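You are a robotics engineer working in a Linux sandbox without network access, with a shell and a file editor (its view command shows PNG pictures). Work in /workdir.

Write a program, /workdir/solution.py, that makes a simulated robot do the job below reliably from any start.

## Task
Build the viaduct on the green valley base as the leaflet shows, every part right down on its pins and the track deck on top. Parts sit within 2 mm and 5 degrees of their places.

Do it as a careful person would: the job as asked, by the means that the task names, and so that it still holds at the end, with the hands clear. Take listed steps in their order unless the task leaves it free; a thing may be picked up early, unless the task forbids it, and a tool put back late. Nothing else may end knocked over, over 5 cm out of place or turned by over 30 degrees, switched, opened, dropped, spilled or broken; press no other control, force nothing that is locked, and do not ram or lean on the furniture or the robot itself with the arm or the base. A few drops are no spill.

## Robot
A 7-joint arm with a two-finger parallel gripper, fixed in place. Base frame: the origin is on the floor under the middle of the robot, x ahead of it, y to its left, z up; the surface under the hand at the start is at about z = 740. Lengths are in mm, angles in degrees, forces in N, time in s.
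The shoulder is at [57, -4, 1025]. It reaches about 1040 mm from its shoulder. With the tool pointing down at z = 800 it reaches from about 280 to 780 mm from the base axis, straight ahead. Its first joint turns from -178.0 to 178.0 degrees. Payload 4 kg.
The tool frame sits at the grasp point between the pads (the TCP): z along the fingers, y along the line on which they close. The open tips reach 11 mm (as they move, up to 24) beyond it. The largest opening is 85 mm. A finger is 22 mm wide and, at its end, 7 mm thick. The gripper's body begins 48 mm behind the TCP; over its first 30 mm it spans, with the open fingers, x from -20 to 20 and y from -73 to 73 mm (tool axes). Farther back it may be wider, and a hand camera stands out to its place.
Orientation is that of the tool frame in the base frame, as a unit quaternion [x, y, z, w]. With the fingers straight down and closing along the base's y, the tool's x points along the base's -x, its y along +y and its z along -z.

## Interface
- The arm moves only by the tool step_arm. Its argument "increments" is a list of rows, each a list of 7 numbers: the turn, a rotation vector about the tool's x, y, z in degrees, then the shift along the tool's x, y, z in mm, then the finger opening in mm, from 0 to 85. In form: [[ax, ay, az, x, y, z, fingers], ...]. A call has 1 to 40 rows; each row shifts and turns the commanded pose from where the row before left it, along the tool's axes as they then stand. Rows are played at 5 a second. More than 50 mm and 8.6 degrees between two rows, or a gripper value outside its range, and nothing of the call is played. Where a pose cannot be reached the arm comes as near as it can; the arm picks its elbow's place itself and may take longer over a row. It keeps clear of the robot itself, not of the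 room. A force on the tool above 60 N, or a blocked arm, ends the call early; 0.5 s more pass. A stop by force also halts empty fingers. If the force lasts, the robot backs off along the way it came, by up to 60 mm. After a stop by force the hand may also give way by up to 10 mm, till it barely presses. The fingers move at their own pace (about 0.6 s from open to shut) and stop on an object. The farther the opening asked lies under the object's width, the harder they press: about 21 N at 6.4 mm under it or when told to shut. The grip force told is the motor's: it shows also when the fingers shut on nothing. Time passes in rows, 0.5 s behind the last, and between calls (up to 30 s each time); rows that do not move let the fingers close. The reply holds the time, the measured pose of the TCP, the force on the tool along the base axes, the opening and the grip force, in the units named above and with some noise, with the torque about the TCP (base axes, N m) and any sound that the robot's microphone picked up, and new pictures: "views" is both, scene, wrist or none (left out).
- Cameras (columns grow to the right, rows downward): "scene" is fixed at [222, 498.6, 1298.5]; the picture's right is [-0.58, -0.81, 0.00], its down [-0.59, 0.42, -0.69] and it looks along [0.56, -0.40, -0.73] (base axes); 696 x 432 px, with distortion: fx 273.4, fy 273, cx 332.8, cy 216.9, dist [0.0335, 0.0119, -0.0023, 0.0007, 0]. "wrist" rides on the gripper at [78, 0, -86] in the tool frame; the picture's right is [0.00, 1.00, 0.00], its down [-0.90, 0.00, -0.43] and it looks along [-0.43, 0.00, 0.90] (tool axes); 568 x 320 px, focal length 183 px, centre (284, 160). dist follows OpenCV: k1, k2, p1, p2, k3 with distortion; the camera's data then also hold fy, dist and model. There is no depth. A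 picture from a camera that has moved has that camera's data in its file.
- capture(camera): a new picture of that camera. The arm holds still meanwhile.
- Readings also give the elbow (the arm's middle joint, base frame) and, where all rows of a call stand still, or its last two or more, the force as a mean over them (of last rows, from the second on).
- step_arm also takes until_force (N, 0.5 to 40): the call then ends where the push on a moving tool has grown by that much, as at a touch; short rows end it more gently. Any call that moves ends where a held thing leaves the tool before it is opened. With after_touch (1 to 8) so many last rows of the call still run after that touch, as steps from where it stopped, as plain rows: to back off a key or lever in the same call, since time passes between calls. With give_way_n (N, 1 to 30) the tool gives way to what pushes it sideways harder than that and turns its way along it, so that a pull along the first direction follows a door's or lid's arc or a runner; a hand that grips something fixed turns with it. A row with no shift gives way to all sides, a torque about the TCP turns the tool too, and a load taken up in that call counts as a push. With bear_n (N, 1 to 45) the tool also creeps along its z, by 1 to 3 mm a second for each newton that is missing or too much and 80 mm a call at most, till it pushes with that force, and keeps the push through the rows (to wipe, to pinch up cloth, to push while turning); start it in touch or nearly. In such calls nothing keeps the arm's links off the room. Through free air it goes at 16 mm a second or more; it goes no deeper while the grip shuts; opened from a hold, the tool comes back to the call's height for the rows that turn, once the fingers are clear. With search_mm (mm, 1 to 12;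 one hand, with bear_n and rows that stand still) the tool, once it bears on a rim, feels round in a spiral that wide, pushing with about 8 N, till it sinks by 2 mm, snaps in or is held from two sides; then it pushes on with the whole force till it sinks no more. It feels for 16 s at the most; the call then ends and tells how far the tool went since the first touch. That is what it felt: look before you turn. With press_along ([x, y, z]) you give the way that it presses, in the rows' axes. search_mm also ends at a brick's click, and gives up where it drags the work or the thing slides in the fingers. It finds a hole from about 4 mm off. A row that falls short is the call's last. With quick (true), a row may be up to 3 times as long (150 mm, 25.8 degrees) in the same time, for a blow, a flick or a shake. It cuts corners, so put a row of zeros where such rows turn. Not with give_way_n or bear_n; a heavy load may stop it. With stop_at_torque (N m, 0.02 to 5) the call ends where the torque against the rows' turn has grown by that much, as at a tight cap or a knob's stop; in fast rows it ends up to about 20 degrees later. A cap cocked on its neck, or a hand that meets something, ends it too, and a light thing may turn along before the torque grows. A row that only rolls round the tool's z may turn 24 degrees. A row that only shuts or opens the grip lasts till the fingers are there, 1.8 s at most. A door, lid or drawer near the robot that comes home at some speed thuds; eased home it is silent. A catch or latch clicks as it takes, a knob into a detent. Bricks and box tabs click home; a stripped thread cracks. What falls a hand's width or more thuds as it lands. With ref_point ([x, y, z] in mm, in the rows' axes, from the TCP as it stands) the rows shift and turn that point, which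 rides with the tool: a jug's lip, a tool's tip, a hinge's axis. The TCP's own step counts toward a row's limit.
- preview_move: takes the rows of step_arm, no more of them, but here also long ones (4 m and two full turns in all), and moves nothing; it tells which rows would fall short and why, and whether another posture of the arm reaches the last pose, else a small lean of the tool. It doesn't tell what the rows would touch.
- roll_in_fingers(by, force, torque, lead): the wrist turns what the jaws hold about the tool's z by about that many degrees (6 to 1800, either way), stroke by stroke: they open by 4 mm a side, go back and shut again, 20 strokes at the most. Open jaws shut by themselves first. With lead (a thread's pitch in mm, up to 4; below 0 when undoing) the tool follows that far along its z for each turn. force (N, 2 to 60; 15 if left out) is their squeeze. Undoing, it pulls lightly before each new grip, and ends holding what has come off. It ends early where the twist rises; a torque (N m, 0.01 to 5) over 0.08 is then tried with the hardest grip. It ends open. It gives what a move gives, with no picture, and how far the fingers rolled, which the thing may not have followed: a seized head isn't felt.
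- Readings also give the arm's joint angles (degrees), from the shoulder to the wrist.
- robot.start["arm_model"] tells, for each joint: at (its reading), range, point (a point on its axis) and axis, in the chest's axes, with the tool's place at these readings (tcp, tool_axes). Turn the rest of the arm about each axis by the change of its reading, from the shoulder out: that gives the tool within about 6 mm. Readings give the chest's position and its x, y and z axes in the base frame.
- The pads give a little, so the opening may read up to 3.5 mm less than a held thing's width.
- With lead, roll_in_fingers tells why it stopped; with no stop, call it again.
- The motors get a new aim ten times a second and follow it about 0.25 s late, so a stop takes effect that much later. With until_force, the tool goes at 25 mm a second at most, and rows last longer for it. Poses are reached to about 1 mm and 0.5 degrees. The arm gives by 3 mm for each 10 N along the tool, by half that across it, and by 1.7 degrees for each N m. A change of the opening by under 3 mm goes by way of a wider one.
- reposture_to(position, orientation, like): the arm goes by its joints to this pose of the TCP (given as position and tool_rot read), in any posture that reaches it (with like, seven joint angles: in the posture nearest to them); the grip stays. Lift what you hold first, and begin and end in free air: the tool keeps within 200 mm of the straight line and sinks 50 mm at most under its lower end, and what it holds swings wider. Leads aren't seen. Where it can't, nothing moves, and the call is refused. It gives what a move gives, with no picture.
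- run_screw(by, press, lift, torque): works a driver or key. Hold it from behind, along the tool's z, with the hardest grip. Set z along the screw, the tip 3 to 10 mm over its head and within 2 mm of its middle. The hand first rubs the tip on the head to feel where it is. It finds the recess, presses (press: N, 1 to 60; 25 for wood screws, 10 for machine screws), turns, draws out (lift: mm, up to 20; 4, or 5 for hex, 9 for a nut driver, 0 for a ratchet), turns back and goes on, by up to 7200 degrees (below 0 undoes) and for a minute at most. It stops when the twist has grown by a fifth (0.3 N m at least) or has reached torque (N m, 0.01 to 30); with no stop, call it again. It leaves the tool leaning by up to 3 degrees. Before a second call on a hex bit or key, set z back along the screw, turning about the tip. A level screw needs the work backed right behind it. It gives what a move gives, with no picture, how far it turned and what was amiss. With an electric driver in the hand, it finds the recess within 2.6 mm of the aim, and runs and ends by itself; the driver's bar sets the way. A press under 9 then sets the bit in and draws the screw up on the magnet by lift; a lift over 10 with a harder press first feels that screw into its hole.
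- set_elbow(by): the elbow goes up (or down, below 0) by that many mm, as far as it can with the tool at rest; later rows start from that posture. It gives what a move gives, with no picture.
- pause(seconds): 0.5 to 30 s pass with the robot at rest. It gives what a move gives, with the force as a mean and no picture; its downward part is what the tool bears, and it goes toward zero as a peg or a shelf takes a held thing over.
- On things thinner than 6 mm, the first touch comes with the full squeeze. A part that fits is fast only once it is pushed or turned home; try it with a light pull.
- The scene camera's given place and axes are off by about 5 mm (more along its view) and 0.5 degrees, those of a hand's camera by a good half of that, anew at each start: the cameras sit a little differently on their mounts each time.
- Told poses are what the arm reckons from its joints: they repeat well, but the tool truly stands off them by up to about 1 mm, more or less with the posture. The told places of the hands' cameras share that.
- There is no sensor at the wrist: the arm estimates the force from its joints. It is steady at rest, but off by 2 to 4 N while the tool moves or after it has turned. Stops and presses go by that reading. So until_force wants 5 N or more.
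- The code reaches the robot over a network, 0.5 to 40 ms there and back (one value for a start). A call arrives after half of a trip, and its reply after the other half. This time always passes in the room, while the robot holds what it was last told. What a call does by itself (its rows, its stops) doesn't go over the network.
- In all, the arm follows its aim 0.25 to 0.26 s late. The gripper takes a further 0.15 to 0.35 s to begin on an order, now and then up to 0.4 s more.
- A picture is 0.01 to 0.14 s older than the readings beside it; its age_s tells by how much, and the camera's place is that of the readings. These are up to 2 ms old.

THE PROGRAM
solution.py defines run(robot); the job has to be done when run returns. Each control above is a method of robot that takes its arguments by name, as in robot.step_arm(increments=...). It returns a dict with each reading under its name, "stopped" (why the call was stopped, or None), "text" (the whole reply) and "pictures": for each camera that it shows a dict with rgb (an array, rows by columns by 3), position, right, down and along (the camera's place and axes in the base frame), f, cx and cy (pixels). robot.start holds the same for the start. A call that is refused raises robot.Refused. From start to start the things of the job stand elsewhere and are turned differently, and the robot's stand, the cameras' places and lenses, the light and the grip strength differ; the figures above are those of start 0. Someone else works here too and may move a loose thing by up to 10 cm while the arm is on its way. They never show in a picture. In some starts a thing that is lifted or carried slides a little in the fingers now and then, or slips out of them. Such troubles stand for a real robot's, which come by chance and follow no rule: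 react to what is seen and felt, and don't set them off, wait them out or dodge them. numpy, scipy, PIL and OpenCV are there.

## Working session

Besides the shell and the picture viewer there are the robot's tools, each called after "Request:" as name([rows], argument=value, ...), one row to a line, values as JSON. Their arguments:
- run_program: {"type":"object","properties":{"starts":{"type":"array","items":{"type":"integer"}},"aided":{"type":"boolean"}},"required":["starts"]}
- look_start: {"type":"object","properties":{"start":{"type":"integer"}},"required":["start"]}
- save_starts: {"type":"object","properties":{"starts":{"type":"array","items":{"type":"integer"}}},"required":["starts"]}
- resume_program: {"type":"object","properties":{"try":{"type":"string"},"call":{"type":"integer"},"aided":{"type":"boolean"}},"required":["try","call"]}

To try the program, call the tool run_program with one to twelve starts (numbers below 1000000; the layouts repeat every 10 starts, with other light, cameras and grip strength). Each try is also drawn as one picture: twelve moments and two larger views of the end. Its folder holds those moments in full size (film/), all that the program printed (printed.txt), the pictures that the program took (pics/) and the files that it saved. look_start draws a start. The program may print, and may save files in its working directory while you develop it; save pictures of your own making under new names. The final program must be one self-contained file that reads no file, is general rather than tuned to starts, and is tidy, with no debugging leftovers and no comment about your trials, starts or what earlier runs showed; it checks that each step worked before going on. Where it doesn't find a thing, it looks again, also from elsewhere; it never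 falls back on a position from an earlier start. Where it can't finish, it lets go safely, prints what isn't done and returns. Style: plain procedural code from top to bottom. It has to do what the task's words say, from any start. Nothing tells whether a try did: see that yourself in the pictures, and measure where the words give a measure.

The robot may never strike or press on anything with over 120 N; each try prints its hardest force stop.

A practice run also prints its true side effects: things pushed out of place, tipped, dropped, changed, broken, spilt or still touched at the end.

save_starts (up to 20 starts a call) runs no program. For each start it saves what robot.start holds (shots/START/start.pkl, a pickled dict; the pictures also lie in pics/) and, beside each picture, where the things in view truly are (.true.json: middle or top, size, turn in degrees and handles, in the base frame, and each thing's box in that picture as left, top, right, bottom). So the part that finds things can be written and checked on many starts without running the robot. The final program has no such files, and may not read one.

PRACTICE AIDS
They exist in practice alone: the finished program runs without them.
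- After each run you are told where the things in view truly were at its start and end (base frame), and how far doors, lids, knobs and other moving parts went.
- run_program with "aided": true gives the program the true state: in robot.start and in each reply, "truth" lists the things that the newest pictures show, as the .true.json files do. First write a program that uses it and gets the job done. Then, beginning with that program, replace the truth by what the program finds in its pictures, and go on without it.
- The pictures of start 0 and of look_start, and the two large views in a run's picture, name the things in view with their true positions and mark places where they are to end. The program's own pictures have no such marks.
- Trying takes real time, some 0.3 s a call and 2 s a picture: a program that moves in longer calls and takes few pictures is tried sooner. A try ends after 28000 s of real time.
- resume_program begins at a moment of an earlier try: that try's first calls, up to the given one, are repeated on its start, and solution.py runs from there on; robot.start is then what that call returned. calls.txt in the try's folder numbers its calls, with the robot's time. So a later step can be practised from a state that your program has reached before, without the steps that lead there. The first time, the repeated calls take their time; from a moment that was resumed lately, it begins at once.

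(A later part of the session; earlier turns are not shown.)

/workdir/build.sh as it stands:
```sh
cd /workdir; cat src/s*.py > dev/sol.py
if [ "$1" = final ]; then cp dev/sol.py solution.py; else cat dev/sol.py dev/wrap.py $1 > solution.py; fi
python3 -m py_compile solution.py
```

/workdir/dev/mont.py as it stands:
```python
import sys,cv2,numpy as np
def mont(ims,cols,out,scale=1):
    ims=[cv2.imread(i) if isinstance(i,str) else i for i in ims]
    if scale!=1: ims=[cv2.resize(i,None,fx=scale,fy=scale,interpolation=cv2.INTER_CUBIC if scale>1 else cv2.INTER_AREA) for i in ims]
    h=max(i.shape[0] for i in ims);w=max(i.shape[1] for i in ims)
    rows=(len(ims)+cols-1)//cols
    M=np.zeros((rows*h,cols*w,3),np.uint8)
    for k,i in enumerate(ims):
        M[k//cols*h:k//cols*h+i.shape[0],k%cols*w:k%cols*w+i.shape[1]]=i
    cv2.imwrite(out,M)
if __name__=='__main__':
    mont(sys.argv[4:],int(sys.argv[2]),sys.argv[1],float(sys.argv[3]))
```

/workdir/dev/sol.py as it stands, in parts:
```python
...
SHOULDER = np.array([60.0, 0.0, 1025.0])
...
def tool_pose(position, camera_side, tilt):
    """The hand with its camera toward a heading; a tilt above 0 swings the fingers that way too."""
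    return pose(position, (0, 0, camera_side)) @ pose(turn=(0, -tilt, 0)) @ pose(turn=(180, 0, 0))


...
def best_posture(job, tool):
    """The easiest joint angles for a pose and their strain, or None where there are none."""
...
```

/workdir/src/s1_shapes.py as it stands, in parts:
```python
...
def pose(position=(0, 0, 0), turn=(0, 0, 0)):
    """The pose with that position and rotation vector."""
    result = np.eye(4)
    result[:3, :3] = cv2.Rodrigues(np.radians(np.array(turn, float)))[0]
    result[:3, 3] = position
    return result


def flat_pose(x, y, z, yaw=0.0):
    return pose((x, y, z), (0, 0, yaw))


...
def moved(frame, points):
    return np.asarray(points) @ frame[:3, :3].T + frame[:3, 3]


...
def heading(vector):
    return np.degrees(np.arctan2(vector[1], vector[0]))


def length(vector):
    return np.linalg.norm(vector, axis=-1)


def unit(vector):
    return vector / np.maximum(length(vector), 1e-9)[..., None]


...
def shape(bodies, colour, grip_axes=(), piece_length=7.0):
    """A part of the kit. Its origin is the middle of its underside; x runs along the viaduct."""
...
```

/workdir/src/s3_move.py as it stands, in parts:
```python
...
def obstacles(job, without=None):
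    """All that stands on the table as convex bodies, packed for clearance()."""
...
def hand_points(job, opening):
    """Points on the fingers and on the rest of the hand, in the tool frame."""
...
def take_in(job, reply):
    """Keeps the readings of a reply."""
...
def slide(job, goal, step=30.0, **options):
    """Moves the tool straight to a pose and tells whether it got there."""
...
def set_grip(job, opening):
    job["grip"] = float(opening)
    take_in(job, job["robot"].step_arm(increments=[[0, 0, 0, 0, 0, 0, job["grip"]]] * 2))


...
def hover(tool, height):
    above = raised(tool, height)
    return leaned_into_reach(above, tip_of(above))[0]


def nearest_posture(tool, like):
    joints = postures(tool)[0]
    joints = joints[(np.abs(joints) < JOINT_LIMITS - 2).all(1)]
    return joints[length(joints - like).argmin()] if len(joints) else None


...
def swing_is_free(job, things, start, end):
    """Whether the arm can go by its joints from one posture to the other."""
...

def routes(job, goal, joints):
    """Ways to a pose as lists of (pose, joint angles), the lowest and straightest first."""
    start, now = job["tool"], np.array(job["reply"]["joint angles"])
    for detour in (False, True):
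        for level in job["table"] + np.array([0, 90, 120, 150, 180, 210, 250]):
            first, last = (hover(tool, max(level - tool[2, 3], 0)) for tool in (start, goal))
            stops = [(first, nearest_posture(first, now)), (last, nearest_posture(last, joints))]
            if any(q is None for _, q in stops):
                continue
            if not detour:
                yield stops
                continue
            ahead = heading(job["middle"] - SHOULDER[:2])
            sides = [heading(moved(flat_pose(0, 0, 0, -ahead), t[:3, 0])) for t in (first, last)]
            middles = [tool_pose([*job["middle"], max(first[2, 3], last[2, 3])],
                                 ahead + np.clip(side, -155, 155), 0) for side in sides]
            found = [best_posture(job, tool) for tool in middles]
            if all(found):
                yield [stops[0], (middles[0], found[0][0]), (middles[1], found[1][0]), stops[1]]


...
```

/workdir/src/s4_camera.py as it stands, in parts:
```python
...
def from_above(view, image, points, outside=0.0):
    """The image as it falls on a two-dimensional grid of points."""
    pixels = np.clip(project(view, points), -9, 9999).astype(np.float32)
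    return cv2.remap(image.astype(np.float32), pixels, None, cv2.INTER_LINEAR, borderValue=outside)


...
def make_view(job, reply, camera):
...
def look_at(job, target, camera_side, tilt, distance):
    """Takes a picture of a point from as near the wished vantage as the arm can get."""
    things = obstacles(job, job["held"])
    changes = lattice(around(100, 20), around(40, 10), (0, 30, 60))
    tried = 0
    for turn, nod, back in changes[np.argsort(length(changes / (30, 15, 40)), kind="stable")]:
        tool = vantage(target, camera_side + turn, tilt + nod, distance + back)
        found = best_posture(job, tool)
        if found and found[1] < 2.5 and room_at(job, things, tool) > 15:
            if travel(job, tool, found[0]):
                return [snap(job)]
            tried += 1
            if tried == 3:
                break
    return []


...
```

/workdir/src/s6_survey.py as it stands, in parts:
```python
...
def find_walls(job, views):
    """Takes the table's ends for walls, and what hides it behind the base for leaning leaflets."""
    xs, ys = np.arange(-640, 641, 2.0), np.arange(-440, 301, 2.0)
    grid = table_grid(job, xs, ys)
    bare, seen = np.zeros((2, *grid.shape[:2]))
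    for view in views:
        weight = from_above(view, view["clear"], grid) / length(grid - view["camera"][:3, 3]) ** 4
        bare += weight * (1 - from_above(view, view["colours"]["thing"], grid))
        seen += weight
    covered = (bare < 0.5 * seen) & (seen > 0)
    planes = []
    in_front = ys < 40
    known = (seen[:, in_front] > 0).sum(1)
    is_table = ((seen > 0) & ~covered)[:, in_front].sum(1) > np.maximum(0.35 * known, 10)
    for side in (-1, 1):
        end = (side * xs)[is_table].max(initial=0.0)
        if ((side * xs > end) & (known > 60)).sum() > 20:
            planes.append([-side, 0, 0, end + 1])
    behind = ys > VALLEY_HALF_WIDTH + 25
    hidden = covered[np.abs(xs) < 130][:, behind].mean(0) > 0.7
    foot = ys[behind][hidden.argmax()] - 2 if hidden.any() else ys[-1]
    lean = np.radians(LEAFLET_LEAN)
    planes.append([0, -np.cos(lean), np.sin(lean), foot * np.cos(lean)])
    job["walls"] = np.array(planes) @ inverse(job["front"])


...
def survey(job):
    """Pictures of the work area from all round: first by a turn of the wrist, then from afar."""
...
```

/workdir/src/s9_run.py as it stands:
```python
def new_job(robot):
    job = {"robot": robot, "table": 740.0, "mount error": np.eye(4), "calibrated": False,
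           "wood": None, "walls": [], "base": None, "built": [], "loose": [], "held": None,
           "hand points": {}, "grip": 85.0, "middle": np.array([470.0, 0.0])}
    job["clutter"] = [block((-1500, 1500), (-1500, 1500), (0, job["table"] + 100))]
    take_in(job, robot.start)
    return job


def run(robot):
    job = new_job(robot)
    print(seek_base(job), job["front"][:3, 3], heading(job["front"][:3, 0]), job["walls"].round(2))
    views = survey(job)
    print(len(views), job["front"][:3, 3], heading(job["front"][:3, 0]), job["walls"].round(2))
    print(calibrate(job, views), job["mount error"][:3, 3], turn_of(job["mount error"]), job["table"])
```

```bash
cd /workdir/src; python3 - <<'E'
s=open('s3_move.py').read()
a=s.index('def routes(')
s=s[:a]+'''def off_the_walls(job, tool):
    """The pose, shifted level until the hand has room to swing."""
    points = moved(tool, hand_points(job, job["opening"])[1])
    for plane in job["walls"]:
        lack = max(30 - (points @ plane[:3] + plane[3]).min(), 0)
        tool = pose(lack * unit(plane[:3] * (1, 1, 0))) @ tool
    return tool


def routes(job, goal, joints):
    """Ways to a pose, the lowest first: where to rise to, the swings' stops and where to sink from."""
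    now = np.array(job["reply"]["joint angles"])
    ahead = heading(job["middle"] - SHOULDER[:2])
    for detour in (False, True):
        for level in job["table"] + np.array([0, 90, 120, 150, 180, 210, 250]):
            above = [hover(tool, max(level - tool[2, 3], 0)) for tool in (job["tool"], goal)]
            first, last = (off_the_walls(job, tool) for tool in above)
            stops = [(first, nearest_posture(first, now)), (last, nearest_posture(last, joints))]
            for end in (first, last) if detour else ():
                side = np.clip(heading(moved(flat_pose(0, 0, 0, -ahead), end[:3, 0])), -155, 155)
                middle = tool_pose([*job["middle"], max(first[2, 3], last[2, 3])], ahead + side, 0)
                stops.insert(-1, (middle, (best_posture(job, middle) or [None])[0]))
            if all(angles is not None for _, angles in stops):
                yield above[0], stops, above[1]


def slide_through(job, poses):
    """Slides along the poses in turn and tells whether nothing stopped the arm."""
    for tool in poses:
        if length(tool[:3, 3] - job["tool"][:3, 3]) > 2:
            slide(job, tool)
            if job["reply"]["stopped"]:
                return False
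    return True


def swing(job, tool, joints):
    try:
        reply = job["robot"].reposture_to(
            position=tool[:3, 3].tolist(), like=joints.tolist(),
            orientation=Rotation.from_matrix(tool[:3, :3]).as_quat().tolist())
    except job["robot"].Refused:
        return False
    return not take_in(job, reply)["stopped"]


def travel(job, goal):
    """Takes the tool over all obstacles to a pose in free air and tells whether it got there."""
    found = best_posture(job, goal)
    things = obstacles(job, job["held"])
    for rise_to, stops, sink_from in routes(job, goal, found[0]) if found else ():
        if all(swing_is_free(job, things, a[1], b[1]) for a, b in zip(stops, stops[1:])):
            return (slide_through(job, [rise_to, stops[0][0]])
                    and all(swing(job, *stop) for stop in stops[1:])
                    and slide_through(job, [sink_from, goal])
                    and length(job["tool"][:3, 3] - goal[:3, 3]) < 4)
    return False


'''
open('s3_move.py','w').write(s)
s=open('s4_camera.py').read()
s=s.replace("travel(job, tool, found[0])","travel(job, tool)")
open('s4_camera.py','w').write(s)
s=open('s6_survey.py').read()
s=s.replace("bare, seen = np.zeros((2, *grid.shape[:2]))","bare, pale, seen = np.zeros((3, *grid.shape[:2]))")
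s=s.replace("        seen += weight\n","        pale += weight * from_above(view, view[\"colours\"][\"grey\"], grid)\n        seen += weight\n")
s=s.replace("    covered = (bare < 0.5 * seen) & (seen > 0)\n","")
s=s.replace("((seen > 0) & ~covered)[:, in_front]","(bare > 0.5 * seen)[:, in_front]")
s=s.replace("hidden = covered[np.abs(xs) < 130][:, behind].mean(0) > 0.7","hidden = (pale > 0.5 * seen)[np.abs(xs) < 160][:, behind].mean(0) > 0.35")
s=s.replace("VALLEY_HALF_WIDTH + 25","VALLEY_HALF_WIDTH + 15")
open('s6_survey.py','w').write(s)
s=open('s9_run.py').read()
s=s.replace('''    views = survey(job)''','''    set_grip(job, 0)\n    views = survey(job)''')
open('s9_run.py','w').write(s)
E
bash ../build.sh
```

```text
(no output)
```

Request:
run_program(starts=[7])

```text
start 7: the program ran to its end; ended at 5 s after 4 calls; force stops 0; side effects: none; picture: runs/006_start7/film.png
truly, at the start (base frame, mm): stone abutment middle [463.0, 14.0, 771.0], turned 24.0 degrees; stone abutment middle [791.0, 287.0, 771.0], turned 57.0 degrees; pier footing middle [441.0, 160.0, 751.0], turned -89.0 degrees; short stone pier middle [538.0, -290.0, 763.0], turned 148.0 degrees; pier cap middle [507.0, -117.0, 748.0], turned -8.0 degrees; pier footing middle [429.0, 226.0, 751.0], turned 101.0 degrees; tall stone pier middle [422.0, -115.0, 775.0], turned -84.0 degrees; pier cap middle [663.0, -4.0, 748.0], turned 4.0 degrees; pier footing middle [631.0, 286.0, 751.0], turned 118.0 degrees; medium stone pier middle [638.0, -202.0, 769.0], turned -69.0 degrees; pier cap middle [769.0, -254.0, 748.0], turned -39.0 degrees; girder span middle [662.0, 99.0, 748.0], turned -102.0 degrees; girder span middle [719.0, 228.0, 748.0], turned 5.0 degrees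; girder span middle [412.0, -211.0, 748.0], turned 17.0 degrees; girder span middle [676.0, -82.0, 748.0], turned 156.0 degrees; track deck middle [563.0, -27.0, 748.0], turned -88.0 degrees
truly, at the end (base frame, mm): stone abutment middle [463.0, 14.0, 771.0], turned 24.0 degrees; stone abutment middle [791.0, 287.0, 771.0], turned 57.0 degrees; pier footing middle [441.0, 160.0, 751.0], turned -89.0 degrees; short stone pier middle [538.0, -290.0, 763.0], turned 148.0 degrees; pier cap middle [507.0, -117.0, 748.0], turned -8.0 degrees; pier footing middle [429.0, 226.0, 751.0], turned 101.0 degrees; tall stone pier middle [422.0, -115.0, 775.0], turned -84.0 degrees; pier cap middle [663.0, -4.0, 748.0], turned 4.0 degrees; pier footing middle [631.0, 286.0, 751.0], turned 118.0 degrees; medium stone pier middle [638.0, -202.0, 769.0], turned -69.0 degrees; pier cap middle [769.0, -254.0, 748.0], turned -39.0 degrees; girder span middle [662.0, 99.0, 748.0], turned -102.0 degrees; girder span middle [719.0, 228.0, 748.0], turned 5.0 degrees; girder span middle [412.0, -211.0, 748.0], turned 17.0 degrees; girder span middle [676.0, -82.0, 748.0], turned 156.0 degrees; track deck middle [563.0, -27.0, 748.0], turned -88.0 degrees
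```

```bash
cd /workdir; cat runs/006*/printed.txt | sed 's/ *$//'; cat runs/006*/calls.txt | tr '\n' ';' ; python3 dev/mont.py tmp/a.png 4 0.7 $(ls runs/006*/pics/*wrist.png | tail -n +2)
```

```text
True [773.13 -16.07 740.  ] -88.32 [[ -0.03   1.     0.   357.73]
 [ -0.93  -0.03   0.37 509.35]]
# 4 capture None None {'taken': ''}
Traceback (most recent call last):
  File "solution.py", line 894, in run
    try: _run(_Rec(robot))
         ~~~~^^^^^^^^^^^^^
  File "solution.py", line 868, in run
    views = survey(job)
  File "solution.py", line 842, in survey
    views.append(snap(job))
                 ~~~~^^^^^
  File "solution.py", line 653, in snap
    return make_view(job, take_in(job, job["robot"].capture(camera=camera)), camera)
                          ~~~~~~~^^^^^^^^^^^^^^^^^^^^^^^^^^^^^^^^^^^^^^^^^^
  File "solution.py", line 401, in take_in
    job["tool"] = pose(reply["position"],
                       ~~~~~^^^^^^^^^^^^
KeyError: 'position'

real 6 cpu 1 pics 2

1 2.4 s step_arm;2 3.2 s step_arm;3 5.4 s reposture_to;4 5.4 s capture;
```

View /workdir/tmp/a.png

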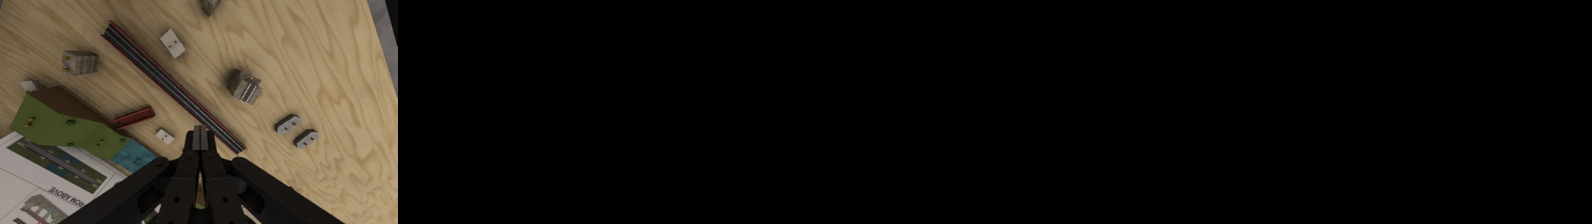

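```bash
cd /workdir/src; python3 - <<'E'
s=open('s4_camera.py').read()
s=s.replace('''    return make_view(job, take_in(job, job["robot"].capture(camera=camera)), camera)
''','''    """Lets the arm come to rest and takes a picture."""
    reply = job["robot"].step_arm(increments=[[0, 0, 0, 0, 0, 0, job["grip"]]], views=camera)
    return make_view(job, take_in(job, reply), camera)
''')
open('s4_camera.py','w').write(s)
E
bash ../build.sh
```

```text
(no output)
```

Request:
run_program(starts=[0,1,2,3,4,5,6,7,8,19])

```text
start 0: the program ran to its end; ended at 61 s after 27 calls; force stops 0; side effects: none; picture: runs/007_start0/film.png
truly, at the start (base frame, mm): stone abutment middle [608.0, -347.0, 771.0], turned 78.0 degrees; stone abutment middle [449.0, 127.0, 771.0], turned 11.0 degrees; pier footing middle [418.0, -9.0, 751.0], turned -155.0 degrees; short stone pier middle [540.0, -313.0, 763.0], turned -162.0 degrees; pier cap middle [437.0, 64.0, 748.0], turned -19.0 degrees; pier footing middle [491.0, 247.0, 751.0], turned 87.0 degrees; tall stone pier middle [664.0, -215.0, 775.0], turned 65.0 degrees; pier cap middle [642.0, -42.0, 748.0], turned -87.0 degrees; pier footing middle [691.0, 41.0, 751.0], turned 82.0 degrees; medium stone pier middle [688.0, -117.0, 769.0], turned -159.0 degrees; pier cap middle [591.0, -92.0, 748.0], turned 100.0 degrees; girder span middle [713.0, 231.0, 748.0], turned 14.0 degrees; girder span middle [588.0, 90.0, 748.0], turned -96.0 degrees; girder span middle [438.0, -189.0, 748.0], turned 24.0 degrees; girder span middle [421.0, -110.0, 748.0], turned -158.0 degrees; track deck middle [535.0, -56.0, 748.0], turned -91.0 degrees
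truly, at the end (base frame, mm): stone abutment middle [608.0, -347.0, 771.0], turned 78.0 degrees; stone abutment middle [449.0, 127.0, 771.0], turned 11.0 degrees; pier footing middle [418.0, -9.0, 751.0], turned -155.0 degrees; short stone pier middle [540.0, -313.0, 763.0], turned -162.0 degrees; pier cap middle [437.0, 64.0, 748.0], turned -19.0 degrees; pier footing middle [491.0, 247.0, 751.0], turned 87.0 degrees; tall stone pier middle [664.0, -215.0, 775.0], turned 65.0 degrees; pier cap middle [642.0, -42.0, 748.0], turned -87.0 degrees; pier footing middle [691.0, 41.0, 751.0], turned 82.0 degrees; medium stone pier middle [688.0, -117.0, 769.0], turned -159.0 degrees; pier cap middle [591.0, -92.0, 748.0], turned 100.0 degrees; girder span middle [713.0, 231.0, 748.0], turned 14.0 degrees; girder span middle [588.0, 90.0, 748.0], turned -96.0 degrees; girder span middle [438.0, -189.0, 748.0], turned 24.0 degrees; girder span middle [421.0, -110.0, 748.0], turned -158.0 degrees; track deck middle [535.0, -56.0, 748.0], turned -91.0 degrees

start 1: the program ran to its end; ended at 74 s after 27 calls; force stops 0; side effects: none; picture: runs/007_start1/film.png
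truly, at the start (base frame, mm): stone abutment middle [606.0, -172.0, 771.0], turned -38.0 degrees; stone abutment middle [616.0, 161.0, 771.0], turned -178.0 degrees; pier footing middle [399.0, 251.0, 751.0], turned -94.0 degrees; short stone pier middle [703.0, -209.0, 763.0], turned 86.0 degrees; pier cap middle [623.0, -101.0, 748.0], turned 10.0 degrees; pier footing middle [458.0, 358.0, 751.0], turned -129.0 degrees; tall stone pier middle [567.0, -234.0, 775.0], turned -102.0 degrees; pier cap middle [541.0, 410.0, 748.0], turned -175.0 degrees; pier footing middle [587.0, 35.0, 751.0], turned -118.0 degrees; medium stone pier middle [540.0, -110.0, 769.0], turned 94.0 degrees; pier cap middle [558.0, 103.0, 748.0], turned -62.0 degrees; girder span middle [364.0, 149.0, 748.0], turned 120.0 degrees; girder span middle [644.0, 276.0, 748.0], turned -128.0 degrees; girder span middle [402.0, -63.0, 748.0], turned 66.0 degrees; girder span middle [378.0, -197.0, 748.0], turned 60.0 degrees; track deck middle [492.0, 43.0, 748.0], turned -90.0 degrees
truly, at the end (base frame, mm): stone abutment middle [606.0, -172.0, 771.0], turned -38.0 degrees; stone abutment middle [616.0, 161.0, 771.0], turned -178.0 degrees; pier footing middle [399.0, 251.0, 751.0], turned -94.0 degrees; pier cap middle [623.0, -101.0, 748.0], turned 10.0 degrees; pier footing middle [458.0, 358.0, 751.0], turned -129.0 degrees; pier cap middle [541.0, 410.0, 748.0], turned -175.0 degrees; pier footing middle [587.0, 35.0, 751.0], turned -118.0 degrees; medium stone pier middle [540.0, -110.0, 769.0], turned 94.0 degrees; pier cap middle [558.0, 103.0, 748.0], turned -62.0 degrees; girder span middle [364.0, 149.0, 748.0], turned 120.0 degrees; girder span middle [644.0, 276.0, 748.0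], turned -128.0 degrees; girder span middle [402.0, -63.0, 748.0], turned 66.0 degrees; girder span middle [378.0, -197.0, 748.0], turned 60.0 degrees; track deck middle [492.0, 43.0, 748.0], turned -90.0 degrees; concrete buffer stop middle [494.0, 448.0, 754.0], turned -2.0 degrees

start 2: the program ran to its end; ended at 70 s after 29 calls; force stops 0; side effects: none; picture: runs/007_start2/film.png
truly, at the start (base frame, mm): stone abutment middle [569.0, -217.0, 771.0], turned -122.0 degrees; stone abutment middle [475.0, 232.0, 771.0], turned 69.0 degrees; pier footing middle [599.0, 337.0, 751.0], turned -135.0 degrees; short stone pier middle [352.0, -234.0, 763.0], turned -45.0 degrees; pier cap middle [792.0, 285.0, 748.0], turned -23.0 degrees; pier footing middle [408.0, -10.0, 751.0], turned 176.0 degrees; tall stone pier middle [374.0, -111.0, 775.0], turned 71.0 degrees; pier cap middle [540.0, 176.0, 748.0], turned 163.0 degrees; pier footing middle [600.0, 94.0, 751.0], turned -93.0 degrees; medium stone pier middle [597.0, -114.0, 769.0], turned 110.0 degrees; pier cap middle [446.0, -289.0, 748.0], turned 178.0 degrees; girder span middle [618.0, 208.0, 748.0], turned -56.0 degrees; girder span middle [602.0, -38.0, 748.0], turned 20.0 degrees; girder span middle [349.0, 103.0, 748.0], turned 39.0 degrees; girder span middle [551.0, -308.0, 748.0], turned 33.0 degrees; track deck middle [492.0, -7.0, 748.0], turned -90.0 degrees
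truly, at the end (base frame, mm): stone abutment middle [569.0, -217.0, 771.0], turned -122.0 degrees; stone abutment middle [475.0, 232.0, 771.0], turned 69.0 degrees; pier footing middle [599.0, 337.0, 751.0], turned -135.0 degrees; short stone pier middle [352.0, -234.0, 763.0], turned -45.0 degrees; pier cap middle [792.0, 285.0, 748.0], turned -23.0 degrees; pier footing middle [408.0, -10.0, 751.0], turned 176.0 degrees; tall stone pier middle [374.0, -111.0, 775.0], turned 71.0 degrees; pier cap middle [540.0, 176.0, 748.0], turned 163.0 degrees; pier footing middle [600.0, 94.0, 751.0], turned -93.0 degrees; medium stone pier middle [597.0, -114.0, 769.0], turned 110.0 degrees; pier cap middle [446.0, -289.0, 748.0], turned 178.0 degrees; girder span middle [618.0, 208.0, 748.0], turned -56.0 degrees; girder span middle [602.0, -38.0, 748.0], turned 20.0 degrees; girder span middle [349.0, 103.0, 748.0], turned 39.0 degrees; girder span middle [551.0, -308.0, 748.0], turned 33.0 degrees; track deck middle [492.0, -7.0, 748.0], turned -90.0 degrees

start 3: the program ran to its end; ended at 65 s after 29 calls; force stops 0; side effects: none; picture: runs/007_start3/film.png
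truly, at the start (base frame, mm): stone abutment middle [506.0, -377.0, 771.0], turned -166.0 degrees; stone abutment middle [569.0, -174.0, 771.0], turned 79.0 degrees; pier footing middle [603.0, -385.0, 751.0], turned -34.0 degrees; short stone pier middle [243.0, -437.0, 763.0], turned -117.0 degrees; pier cap middle [702.0, -194.0, 748.0], turned -16.0 degrees; pier footing middle [732.0, -293.0, 751.0], turned 39.0 degrees; tall stone pier middle [362.0, -274.0, 775.0], turned -118.0 degrees; pier cap middle [345.0, -667.0, 748.0], turned -140.0 degrees; pier footing middle [654.0, -295.0, 751.0], turned 55.0 degrees; medium stone pier middle [294.0, -635.0, 769.0], turned -117.0 degrees; pier cap middle [222.0, -491.0, 748.0], turned 137.0 degrees; girder span middle [462.0, -178.0, 748.0], turned 65.0 degrees; girder span middle [584.0, -261.0, 748.0], turned 32.0 degrees; girder span middle [420.0, -463.0, 748.0], turned -9.0 degrees; girder span middle [288.0, -293.0, 748.0], turned 112.0 degrees; track deck middle [406.0, -355.0, 748.0], turned -134.0 degrees
truly, at the end (base frame, mm): stone abutment middle [506.0, -377.0, 771.0], turned -166.0 degrees; stone abutment middle [569.0, -174.0, 771.0], turned 79.0 degrees; pier footing middle [603.0, -385.0, 751.0], turned -34.0 degrees; short stone pier middle [243.0, -437.0, 763.0], turned -117.0 degrees; pier cap middle [702.0, -194.0, 748.0], turned -16.0 degrees; pier footing middle [732.0, -293.0, 751.0], turned 39.0 degrees; tall stone pier middle [362.0, -274.0, 775.0], turned -118.0 degrees; pier footing middle [654.0, -295.0, 751.0], turned 55.0 degrees; medium stone pier middle [294.0, -635.0, 769.0], turned -117.0 degrees; pier cap middle [222.0, -491.0, 748.0], turned 137.0 degrees; girder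 span middle [462.0, -178.0, 748.0], turned 65.0 degrees; girder span middle [584.0, -261.0, 748.0], turned 32.0 degrees; girder span middle [420.0, -463.0, 748.0], turned -9.0 degrees; girder span middle [288.0, -293.0, 748.0], turned 112.0 degrees; track deck middle [406.0, -355.0, 748.0], turned -134.0 degrees; concrete buffer stop middle [702.0, -68.0, 754.0], turned -47.0 degrees

start 4: the program ran to its end; ended at 66 s after 29 calls; force stops 0; side effects: none; picture: runs/007_start4/film.png
truly, at the start (base frame, mm): stone abutment middle [390.0, -193.0, 771.0], turned 147.0 degrees; stone abutment middle [626.0, 319.0, 771.0], turned -164.0 degrees; pier footing middle [556.0, 244.0, 751.0], turned 125.0 degrees; short stone pier middle [418.0, -73.0, 763.0], turned 109.0 degrees; pier cap middle [437.0, 357.0, 748.0], turned -133.0 degrees; pier footing middle [604.0, -61.0, 751.0], turned 103.0 degrees; tall stone pier middle [324.0, -97.0, 775.0], turned -178.0 degrees; pier cap middle [712.0, 309.0, 748.0], turned 50.0 degrees; pier footing middle [591.0, 78.0, 751.0], turned -174.0 degrees; medium stone pier middle [650.0, 134.0, 769.0], turned -62.0 degrees; pier cap middle [374.0, 35.0, 748.0], turned 95.0 degrees; girder span middle [401.0, 232.0, 748.0], turned 51.0 degrees; girder span middle [647.0, 52.0, 748.0], turned -84.0 degrees; girder span middle [521.0, -214.0, 748.0], turned -16.0 degrees; girder span middle [563.0, -141.0, 748.0], turned -31.0 degrees; track deck middle [477.0, 103.0, 748.0], turned -90.0 degrees
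truly, at the end (base frame, mm): stone abutment middle [390.0, -193.0, 771.0], turned 147.0 degrees; stone abutment middle [626.0, 319.0, 771.0], turned -164.0 degrees; pier footing middle [556.0, 244.0, 751.0], turned 125.0 degrees; short stone pier middle [418.0, -73.0, 763.0], turned 109.0 degrees; pier cap middle [437.0, 357.0, 748.0], turned -133.0 degrees; pier footing middle [604.0, -61.0, 751.0], turned 103.0 degrees; tall stone pier middle [324.0, -97.0, 775.0], turned -178.0 degrees; pier cap middle [712.0, 309.0, 748.0], turned 50.0 degrees; pier footing middle [591.0, 78.0, 751.0], turned -174.0 degrees; medium stone pier middle [650.0, 134.0, 769.0], turned -62.0 degrees; pier cap middle [374.0, 35.0, 748.0], turned 95.0 degrees; girder span middle [401.0, 232.0, 748.0], turned 51.0 degrees; girder span middle [647.0, 52.0, 748.0], turned -84.0 degrees; girder span middle [521.0, -214.0, 748.0], turned -16.0 degrees; girder span middle [563.0, -141.0, 748.0], turned -31.0 degrees; track deck middle [477.0, 103.0, 748.0], turned -90.0 degrees

start 5: the program ran to its end; ended at 61 s after 29 calls; force stops 0; side effects: none; picture: runs/007_start5/film.png
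truly, at the start (base frame, mm): stone abutment middle [448.0, -155.0, 771.0], turned 5.0 degrees; stone abutment middle [629.0, 359.0, 771.0], turned -176.0 degrees; pier footing middle [780.0, 318.0, 751.0], turned 3.0 degrees; short stone pier middle [654.0, -243.0, 763.0], turned 141.0 degrees; pier cap middle [478.0, 43.0, 748.0], turned -75.0 degrees; pier footing middle [649.0, 75.0, 751.0], turned 79.0 degrees; tall stone pier middle [731.0, -205.0, 775.0], turned -37.0 degrees; pier cap middle [673.0, -99.0, 748.0], turned 24.0 degrees; pier footing middle [647.0, 243.0, 751.0], turned -18.0 degrees; medium stone pier middle [616.0, -143.0, 769.0], turned -95.0 degrees; pier cap middle [535.0, -183.0, 748.0], turned 31.0 degrees; girder span middle [675.0, 1.0, 748.0], turned -30.0 degrees; girder span middle [441.0, 293.0, 748.0], turned -175.0 degrees; girder span middle [395.0, 68.0, 748.0], turned -29.0 degrees; girder span middle [456.0, -62.0, 748.0], turned 154.0 degrees; track deck middle [557.0, 113.0, 748.0], turned -92.0 degrees
truly, at the end (base frame, mm): stone abutment middle [448.0, -155.0, 771.0], turned 5.0 degrees; stone abutment middle [629.0, 359.0, 771.0], turned -176.0 degrees; pier footing middle [780.0, 318.0, 751.0], turned 3.0 degrees; pier cap middle [478.0, 43.0, 748.0], turned -75.0 degrees; pier footing middle [649.0, 75.0, 751.0], turned 79.0 degrees; pier cap middle [673.0, -99.0, 748.0], turned 24.0 degrees; pier footing middle [647.0, 243.0, 751.0], turned -18.0 degrees; pier cap middle [535.0, -183.0, 748.0], turned 31.0 degrees; girder span middle [675.0, 1.0, 748.0], turned -30.0 degrees; girder span middle [441.0, 293.0, 748.0], turned -175.0 degrees; girder span middle [395.0, 68.0, 748.0], turned -29.0 degrees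; girder span middle [456.0, -62.0, 748.0], turned 154.0 degrees; track deck middle [557.0, 113.0, 748.0], turned -92.0 degrees; concrete buffer stop middle [544.0, 448.0, 754.0], turned -2.0 degrees

start 6: the program ran to its end; ended at 63 s after 29 calls; force stops 0; side effects: none; picture: runs/007_start6/film.png
truly, at the start (base frame, mm): stone abutment middle [795.0, -266.0, 771.0], turned 22.0 degrees; stone abutment middle [361.0, 102.0, 771.0], turned 108.0 degrees; pier footing middle [513.0, 265.0, 751.0], turned 58.0 degrees; short stone pier middle [318.0, -243.0, 763.0], turned -23.0 degrees; pier cap middle [704.0, -307.0, 748.0], turned -179.0 degrees; pier footing middle [433.0, 48.0, 751.0], turned -129.0 degrees; tall stone pier middle [371.0, -128.0, 775.0], turned -11.0 degrees; pier cap middle [582.0, 201.0, 748.0], turned 166.0 degrees; pier footing middle [594.0, 62.0, 751.0], turned 152.0 degrees; medium stone pier middle [644.0, -170.0, 769.0], turned -174.0 degrees; pier cap middle [449.0, -68.0, 748.0], turned 145.0 degrees; girder span middle [689.0, 196.0, 748.0], turned 47.0 degrees; girder span middle [602.0, -40.0, 748.0], turned 25.0 degrees; girder span middle [572.0, -227.0, 748.0], turned 121.0 degrees; girder span middle [424.0, -305.0, 748.0], turned 118.0 degrees; track deck middle [505.0, -63.0, 748.0], turned -90.0 degrees
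truly, at the end (base frame, mm): stone abutment middle [795.0, -266.0, 771.0], turned 22.0 degrees; stone abutment middle [361.0, 102.0, 771.0], turned 108.0 degrees; pier footing middle [513.0, 265.0, 751.0], turned 58.0 degrees; short stone pier middle [318.0, -243.0, 763.0], turned -23.0 degrees; pier footing middle [433.0, 48.0, 751.0], turned -129.0 degrees; tall stone pier middle [371.0, -128.0, 775.0], turned -11.0 degrees; pier cap middle [582.0, 201.0, 748.0], turned 166.0 degrees; pier footing middle [594.0, 62.0, 751.0], turned 152.0 degrees; medium stone pier middle [644.0, -170.0, 769.0], turned -174.0 degrees; pier cap middle [449.0, -68.0, 748.0], turned 145.0 degrees; girder span middle [689.0, 196.0, 748.0], turned 47.0 degrees; girder span middle [602.0, -40.0, 748.0], turned 25.0 degrees; girder span middle [572.0, -227.0, 748.0], turned 121.0 degrees; girder span middle [424.0, -305.0, 748.0], turned 118.0 degrees; track deck middle [505.0, -63.0, 748.0], turned -90.0 degrees; concrete buffer stop middle [494.0, 348.0, 754.0], turned -2.0 degrees

start 7: the program ran to its end; ended at 67 s after 30 calls; force stops 0; side effects: none; picture: runs/007_start7/film.png
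truly, at the start (base frame, mm): stone abutment middle [463.0, 14.0, 771.0], turned 24.0 degrees; stone abutment middle [791.0, 287.0, 771.0], turned 57.0 degrees; pier footing middle [441.0, 160.0, 751.0], turned -89.0 degrees; short stone pier middle [538.0, -290.0, 763.0], turned 148.0 degrees; pier cap middle [507.0, -117.0, 748.0], turned -8.0 degrees; pier footing middle [429.0, 226.0, 751.0], turned 101.0 degrees; tall stone pier middle [422.0, -115.0, 775.0], turned -84.0 degrees; pier cap middle [663.0, -4.0, 748.0], turned 4.0 degrees; pier footing middle [631.0, 286.0, 751.0], turned 118.0 degrees; medium stone pier middle [638.0, -202.0, 769.0], turned -69.0 degrees; pier cap middle [769.0, -254.0, 748.0], turned -39.0 degrees; girder span middle [662.0, 99.0, 748.0], turned -102.0 degrees; girder span middle [719.0, 228.0, 748.0], turned 5.0 degrees; girder span middle [412.0, -211.0, 748.0], turned 17.0 degrees; girder span middle [676.0, -82.0, 748.0], turned 156.0 degrees; track deck middle [563.0, -27.0, 748.0], turned -88.0 degrees
truly, at the end (base frame, mm): stone abutment middle [463.0, 14.0, 771.0], turned 24.0 degrees; stone abutment middle [791.0, 287.0, 771.0], turned 57.0 degrees; pier footing middle [441.0, 160.0, 751.0], turned -89.0 degrees; pier cap middle [507.0, -117.0, 748.0], turned -8.0 degrees; pier footing middle [429.0, 226.0, 751.0], turned 101.0 degrees; tall stone pier middle [422.0, -115.0, 775.0], turned -84.0 degrees; pier cap middle [663.0, -4.0, 748.0], turned 4.0 degrees; pier footing middle [631.0, 286.0, 751.0], turned 118.0 degrees; girder span middle [662.0, 99.0, 748.0], turned -102.0 degrees; girder span middle [719.0, 228.0, 748.0], turned 5.0 degrees; girder span middle [412.0, -211.0, 748.0], turned 17.0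 degrees; girder span middle [676.0, -82.0, 748.0], turned 156.0 degrees; track deck middle [563.0, -27.0, 748.0], turned -88.0 degrees; concrete buffer stop middle [544.0, 398.0, 754.0], turned -2.0 degrees

start 8: the program ran to its end; ended at 68 s after 30 calls; force stops 0; side effects: none; picture: runs/007_start8/film.png
truly, at the start (base frame, mm): stone abutment middle [450.0, -42.0, 771.0], turned 55.0 degrees; stone abutment middle [477.0, 204.0, 771.0], turned -41.0 degrees; pier footing middle [613.0, 119.0, 751.0], turned -8.0 degrees; short stone pier middle [622.0, 44.0, 763.0], turned -174.0 degrees; pier cap middle [693.0, -75.0, 748.0], turned -99.0 degrees; pier footing middle [818.0, 336.0, 751.0], turned -42.0 degrees; tall stone pier middle [591.0, -60.0, 775.0], turned -164.0 degrees; pier cap middle [723.0, -208.0, 748.0], turned -154.0 degrees; pier footing middle [477.0, 66.0, 751.0], turned -139.0 degrees; medium stone pier middle [687.0, 64.0, 769.0], turned -132.0 degrees; pier cap middle [381.0, 48.0, 748.0], turned -68.0 degrees; girder span middle [609.0, 266.0, 748.0], turned 160.0 degrees; girder span middle [548.0, 358.0, 748.0], turned 22.0 degrees; girder span middle [646.0, -196.0, 748.0], turned -110.0 degrees; girder span middle [438.0, -170.0, 748.0], turned -154.0 degrees; track deck middle [542.0, 43.0, 748.0], turned -90.0 degrees
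truly, at the end (base frame, mm): stone abutment middle [450.0, -42.0, 771.0], turned 55.0 degrees; stone abutment middle [477.0, 204.0, 771.0], turned -41.0 degrees; pier footing middle [613.0, 119.0, 751.0], turned -8.0 degrees; short stone pier middle [622.0, 44.0, 763.0], turned -174.0 degrees; pier cap middle [693.0, -75.0, 748.0], turned -99.0 degrees; pier footing middle [818.0, 336.0, 751.0], turned -42.0 degrees; tall stone pier middle [591.0, -60.0, 775.0], turned -164.0 degrees; pier footing middle [477.0, 66.0, 751.0], turned -139.0 degrees; medium stone pier middle [687.0, 64.0, 769.0], turned -132.0 degrees; pier cap middle [381.0, 48.0, 748.0], turned -68.0 degrees; girder span middle [609.0, 266.0, 748.0], turned 160.0 degrees; girder span middle [548.0, 358.0, 748.0], turned 22.0 degrees; girder span middle [438.0, -170.0, 748.0], turned -154.0 degrees; track deck middle [542.0, 43.0, 748.0], turned -90.0 degrees; concrete buffer stop middle [544.0, 448.0, 754.0], turned -2.0 degrees

start 19: the program ran to its end; ended at 62 s after 29 calls; force stops 0; side effects: none; picture: runs/007_start19/film.png
truly, at the start (base frame, mm): stone abutment middle [447.0, -141.0, 771.0], turned 167.0 degrees; stone abutment middle [579.0, 53.0, 771.0], turned -170.0 degrees; pier footing middle [777.0, 176.0, 751.0], turned 46.0 degrees; short stone pier middle [568.0, -402.0, 763.0], turned -124.0 degrees; pier cap middle [602.0, -121.0, 748.0], turned 38.0 degrees; pier footing middle [645.0, -8.0, 751.0], turned -174.0 degrees; tall stone pier middle [579.0, -240.0, 775.0], turned -103.0 degrees; pier cap middle [361.0, -119.0, 748.0], turned -153.0 degrees; pier footing middle [671.0, 177.0, 751.0], turned 10.0 degrees; medium stone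 pier middle [618.0, -301.0, 769.0], turned 12.0 degrees; pier cap middle [651.0, -243.0, 748.0], turned -163.0 degrees; girder span middle [427.0, 160.0, 748.0], turned 151.0 degrees; girder span middle [378.0, 30.0, 748.0], turned -81.0 degrees; girder span middle [444.0, -308.0, 748.0], turned 168.0 degrees; girder span middle [392.0, -201.0, 748.0], turned 176.0 degrees; track deck middle [510.0, -70.0, 748.0], turned -90.0 degrees
truly, at the end (base frame, mm): stone abutment middle [447.0, -141.0, 771.0], turned 167.0 degrees; stone abutment middle [579.0, 53.0, 771.0], turned -170.0 degrees; pier footing middle [777.0, 176.0, 751.0], turned 46.0 degrees; short stone pier middle [568.0, -402.0, 763.0], turned -124.0 degrees; pier cap middle [602.0, -121.0, 748.0], turned 38.0 degrees; pier footing middle [645.0, -8.0, 751.0], turned -174.0 degrees; tall stone pier middle [579.0, -240.0, 775.0], turned -103.0 degrees; pier cap middle [361.0, -119.0, 748.0], turned -153.0 degrees; pier footing middle [671.0, 177.0, 751.0], turned 10.0 degrees; medium stone pier middle [618.0, -301.0, 769.0], turned 12.0 degrees; pier cap middle [651.0, -243.0, 748.0], turned -163.0 degrees; girder span middle [427.0, 160.0, 748.0], turned 151.0 degrees; girder span middle [378.0, 30.0, 748.0], turned -81.0 degrees; girder span middle [444.0, -308.0, 748.0], turned 168.0 degrees; girder span middle [392.0, -201.0, 748.0], turned 176.0 degrees; track deck middle [510.0, -70.0, 748.0], turned -90.0 degrees
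```

```bash
cd /workdir; for d in runs/00[7-9]* runs/01*; do echo $d; grep -v '^ \[' $d/printed.txt | sed 's/ *$//' | grep -v '^$' | tail -n +2 | cut -c1-200; done
```

```text
runs/007_start0
12 [762.12 -57.31 740.  ] -90.32 [[  0.01   1.     0.   382.06]
True [-0.28  5.46  0.36] [-0.17 -0.08  0.42] 740.1217476570902
real 75 cpu 6 pics 13
runs/007_start1
12 [707.07  41.13 740.  ] -90.76 [[  0.01   1.     0.   288.5 ]
True [-0.63 -0.35 -1.92] [ 0.04  0.37 -0.02] 739.4127337963084
real 87 cpu 7 pics 13
runs/007_start19
12 [ 712.1 -118.4  740. ] -90.72 [[  0.01   1.     0.   436.44]
True [2.68 2.08 3.52] [-0.41  0.14 -0.21] 740.1804642068371
real 78 cpu 7 pics 13
runs/007_start2
12 [710.  -14.4 740. ] -89.64 [[ -0.01   1.     0.   339.86]
True [-1.87  4.04  1.2 ] [-0.09  0.12  0.02] 740.8841748457668
real 79 cpu 6 pics 13
runs/007_start3
12 [ 569.82 -505.63  740.  ] -135.24 [[  0.71   0.7    0.   292.43]
True [1.74 1.05 0.88] [ 0.12  0.24 -0.18] 739.48998154015
real 73 cpu 6 pics 13
runs/007_start4
12 [710.67  39.93 740.  ] -90.40000000000002 [[  0.01   1.     0.   286.11]
True [0.59 0.24 2.67] [-0.12 -0.01  0.05] 740.1955802545802
real 76 cpu 7 pics 13
runs/007_start5
12 [758.73  40.07 740.  ] -89.8 [[ -0.     1.     0.   295.58]
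True [ 0.18 -0.02  0.74] [ 0.02  0.16 -0.05] 740.3363994574866
real 76 cpu 6 pics 13
runs/007_start6
12 [712.8  -53.51 740.  ] -89.8 [[ -0.     1.     0.   400.99]
True [ 0.54 -1.25  5.83] [0.15 0.09 0.09] 739.4732176767125
real 75 cpu 6 pics 13
runs/007_start7
12 [760.4 -15.6 740. ] -89.28 [[ -0.01   1.     0.   352.15]
True [-0.64  1.14  3.21] [ 0.07 -0.11  0.06] 740.0714932135664
real 76 cpu 7 pics 13
runs/007_start8
12 [756.12  38.11 740.  ] -88.88 [[ -0.02   1.     0.   299.67]
True [ 1.19  0.07 -3.1 ] [-0.06 -0.01  0.03] 739.8791194955954
real 77 cpu 6 pics 13
runs/01*grep: runs/01*/printed.txt: No such file or directory
```

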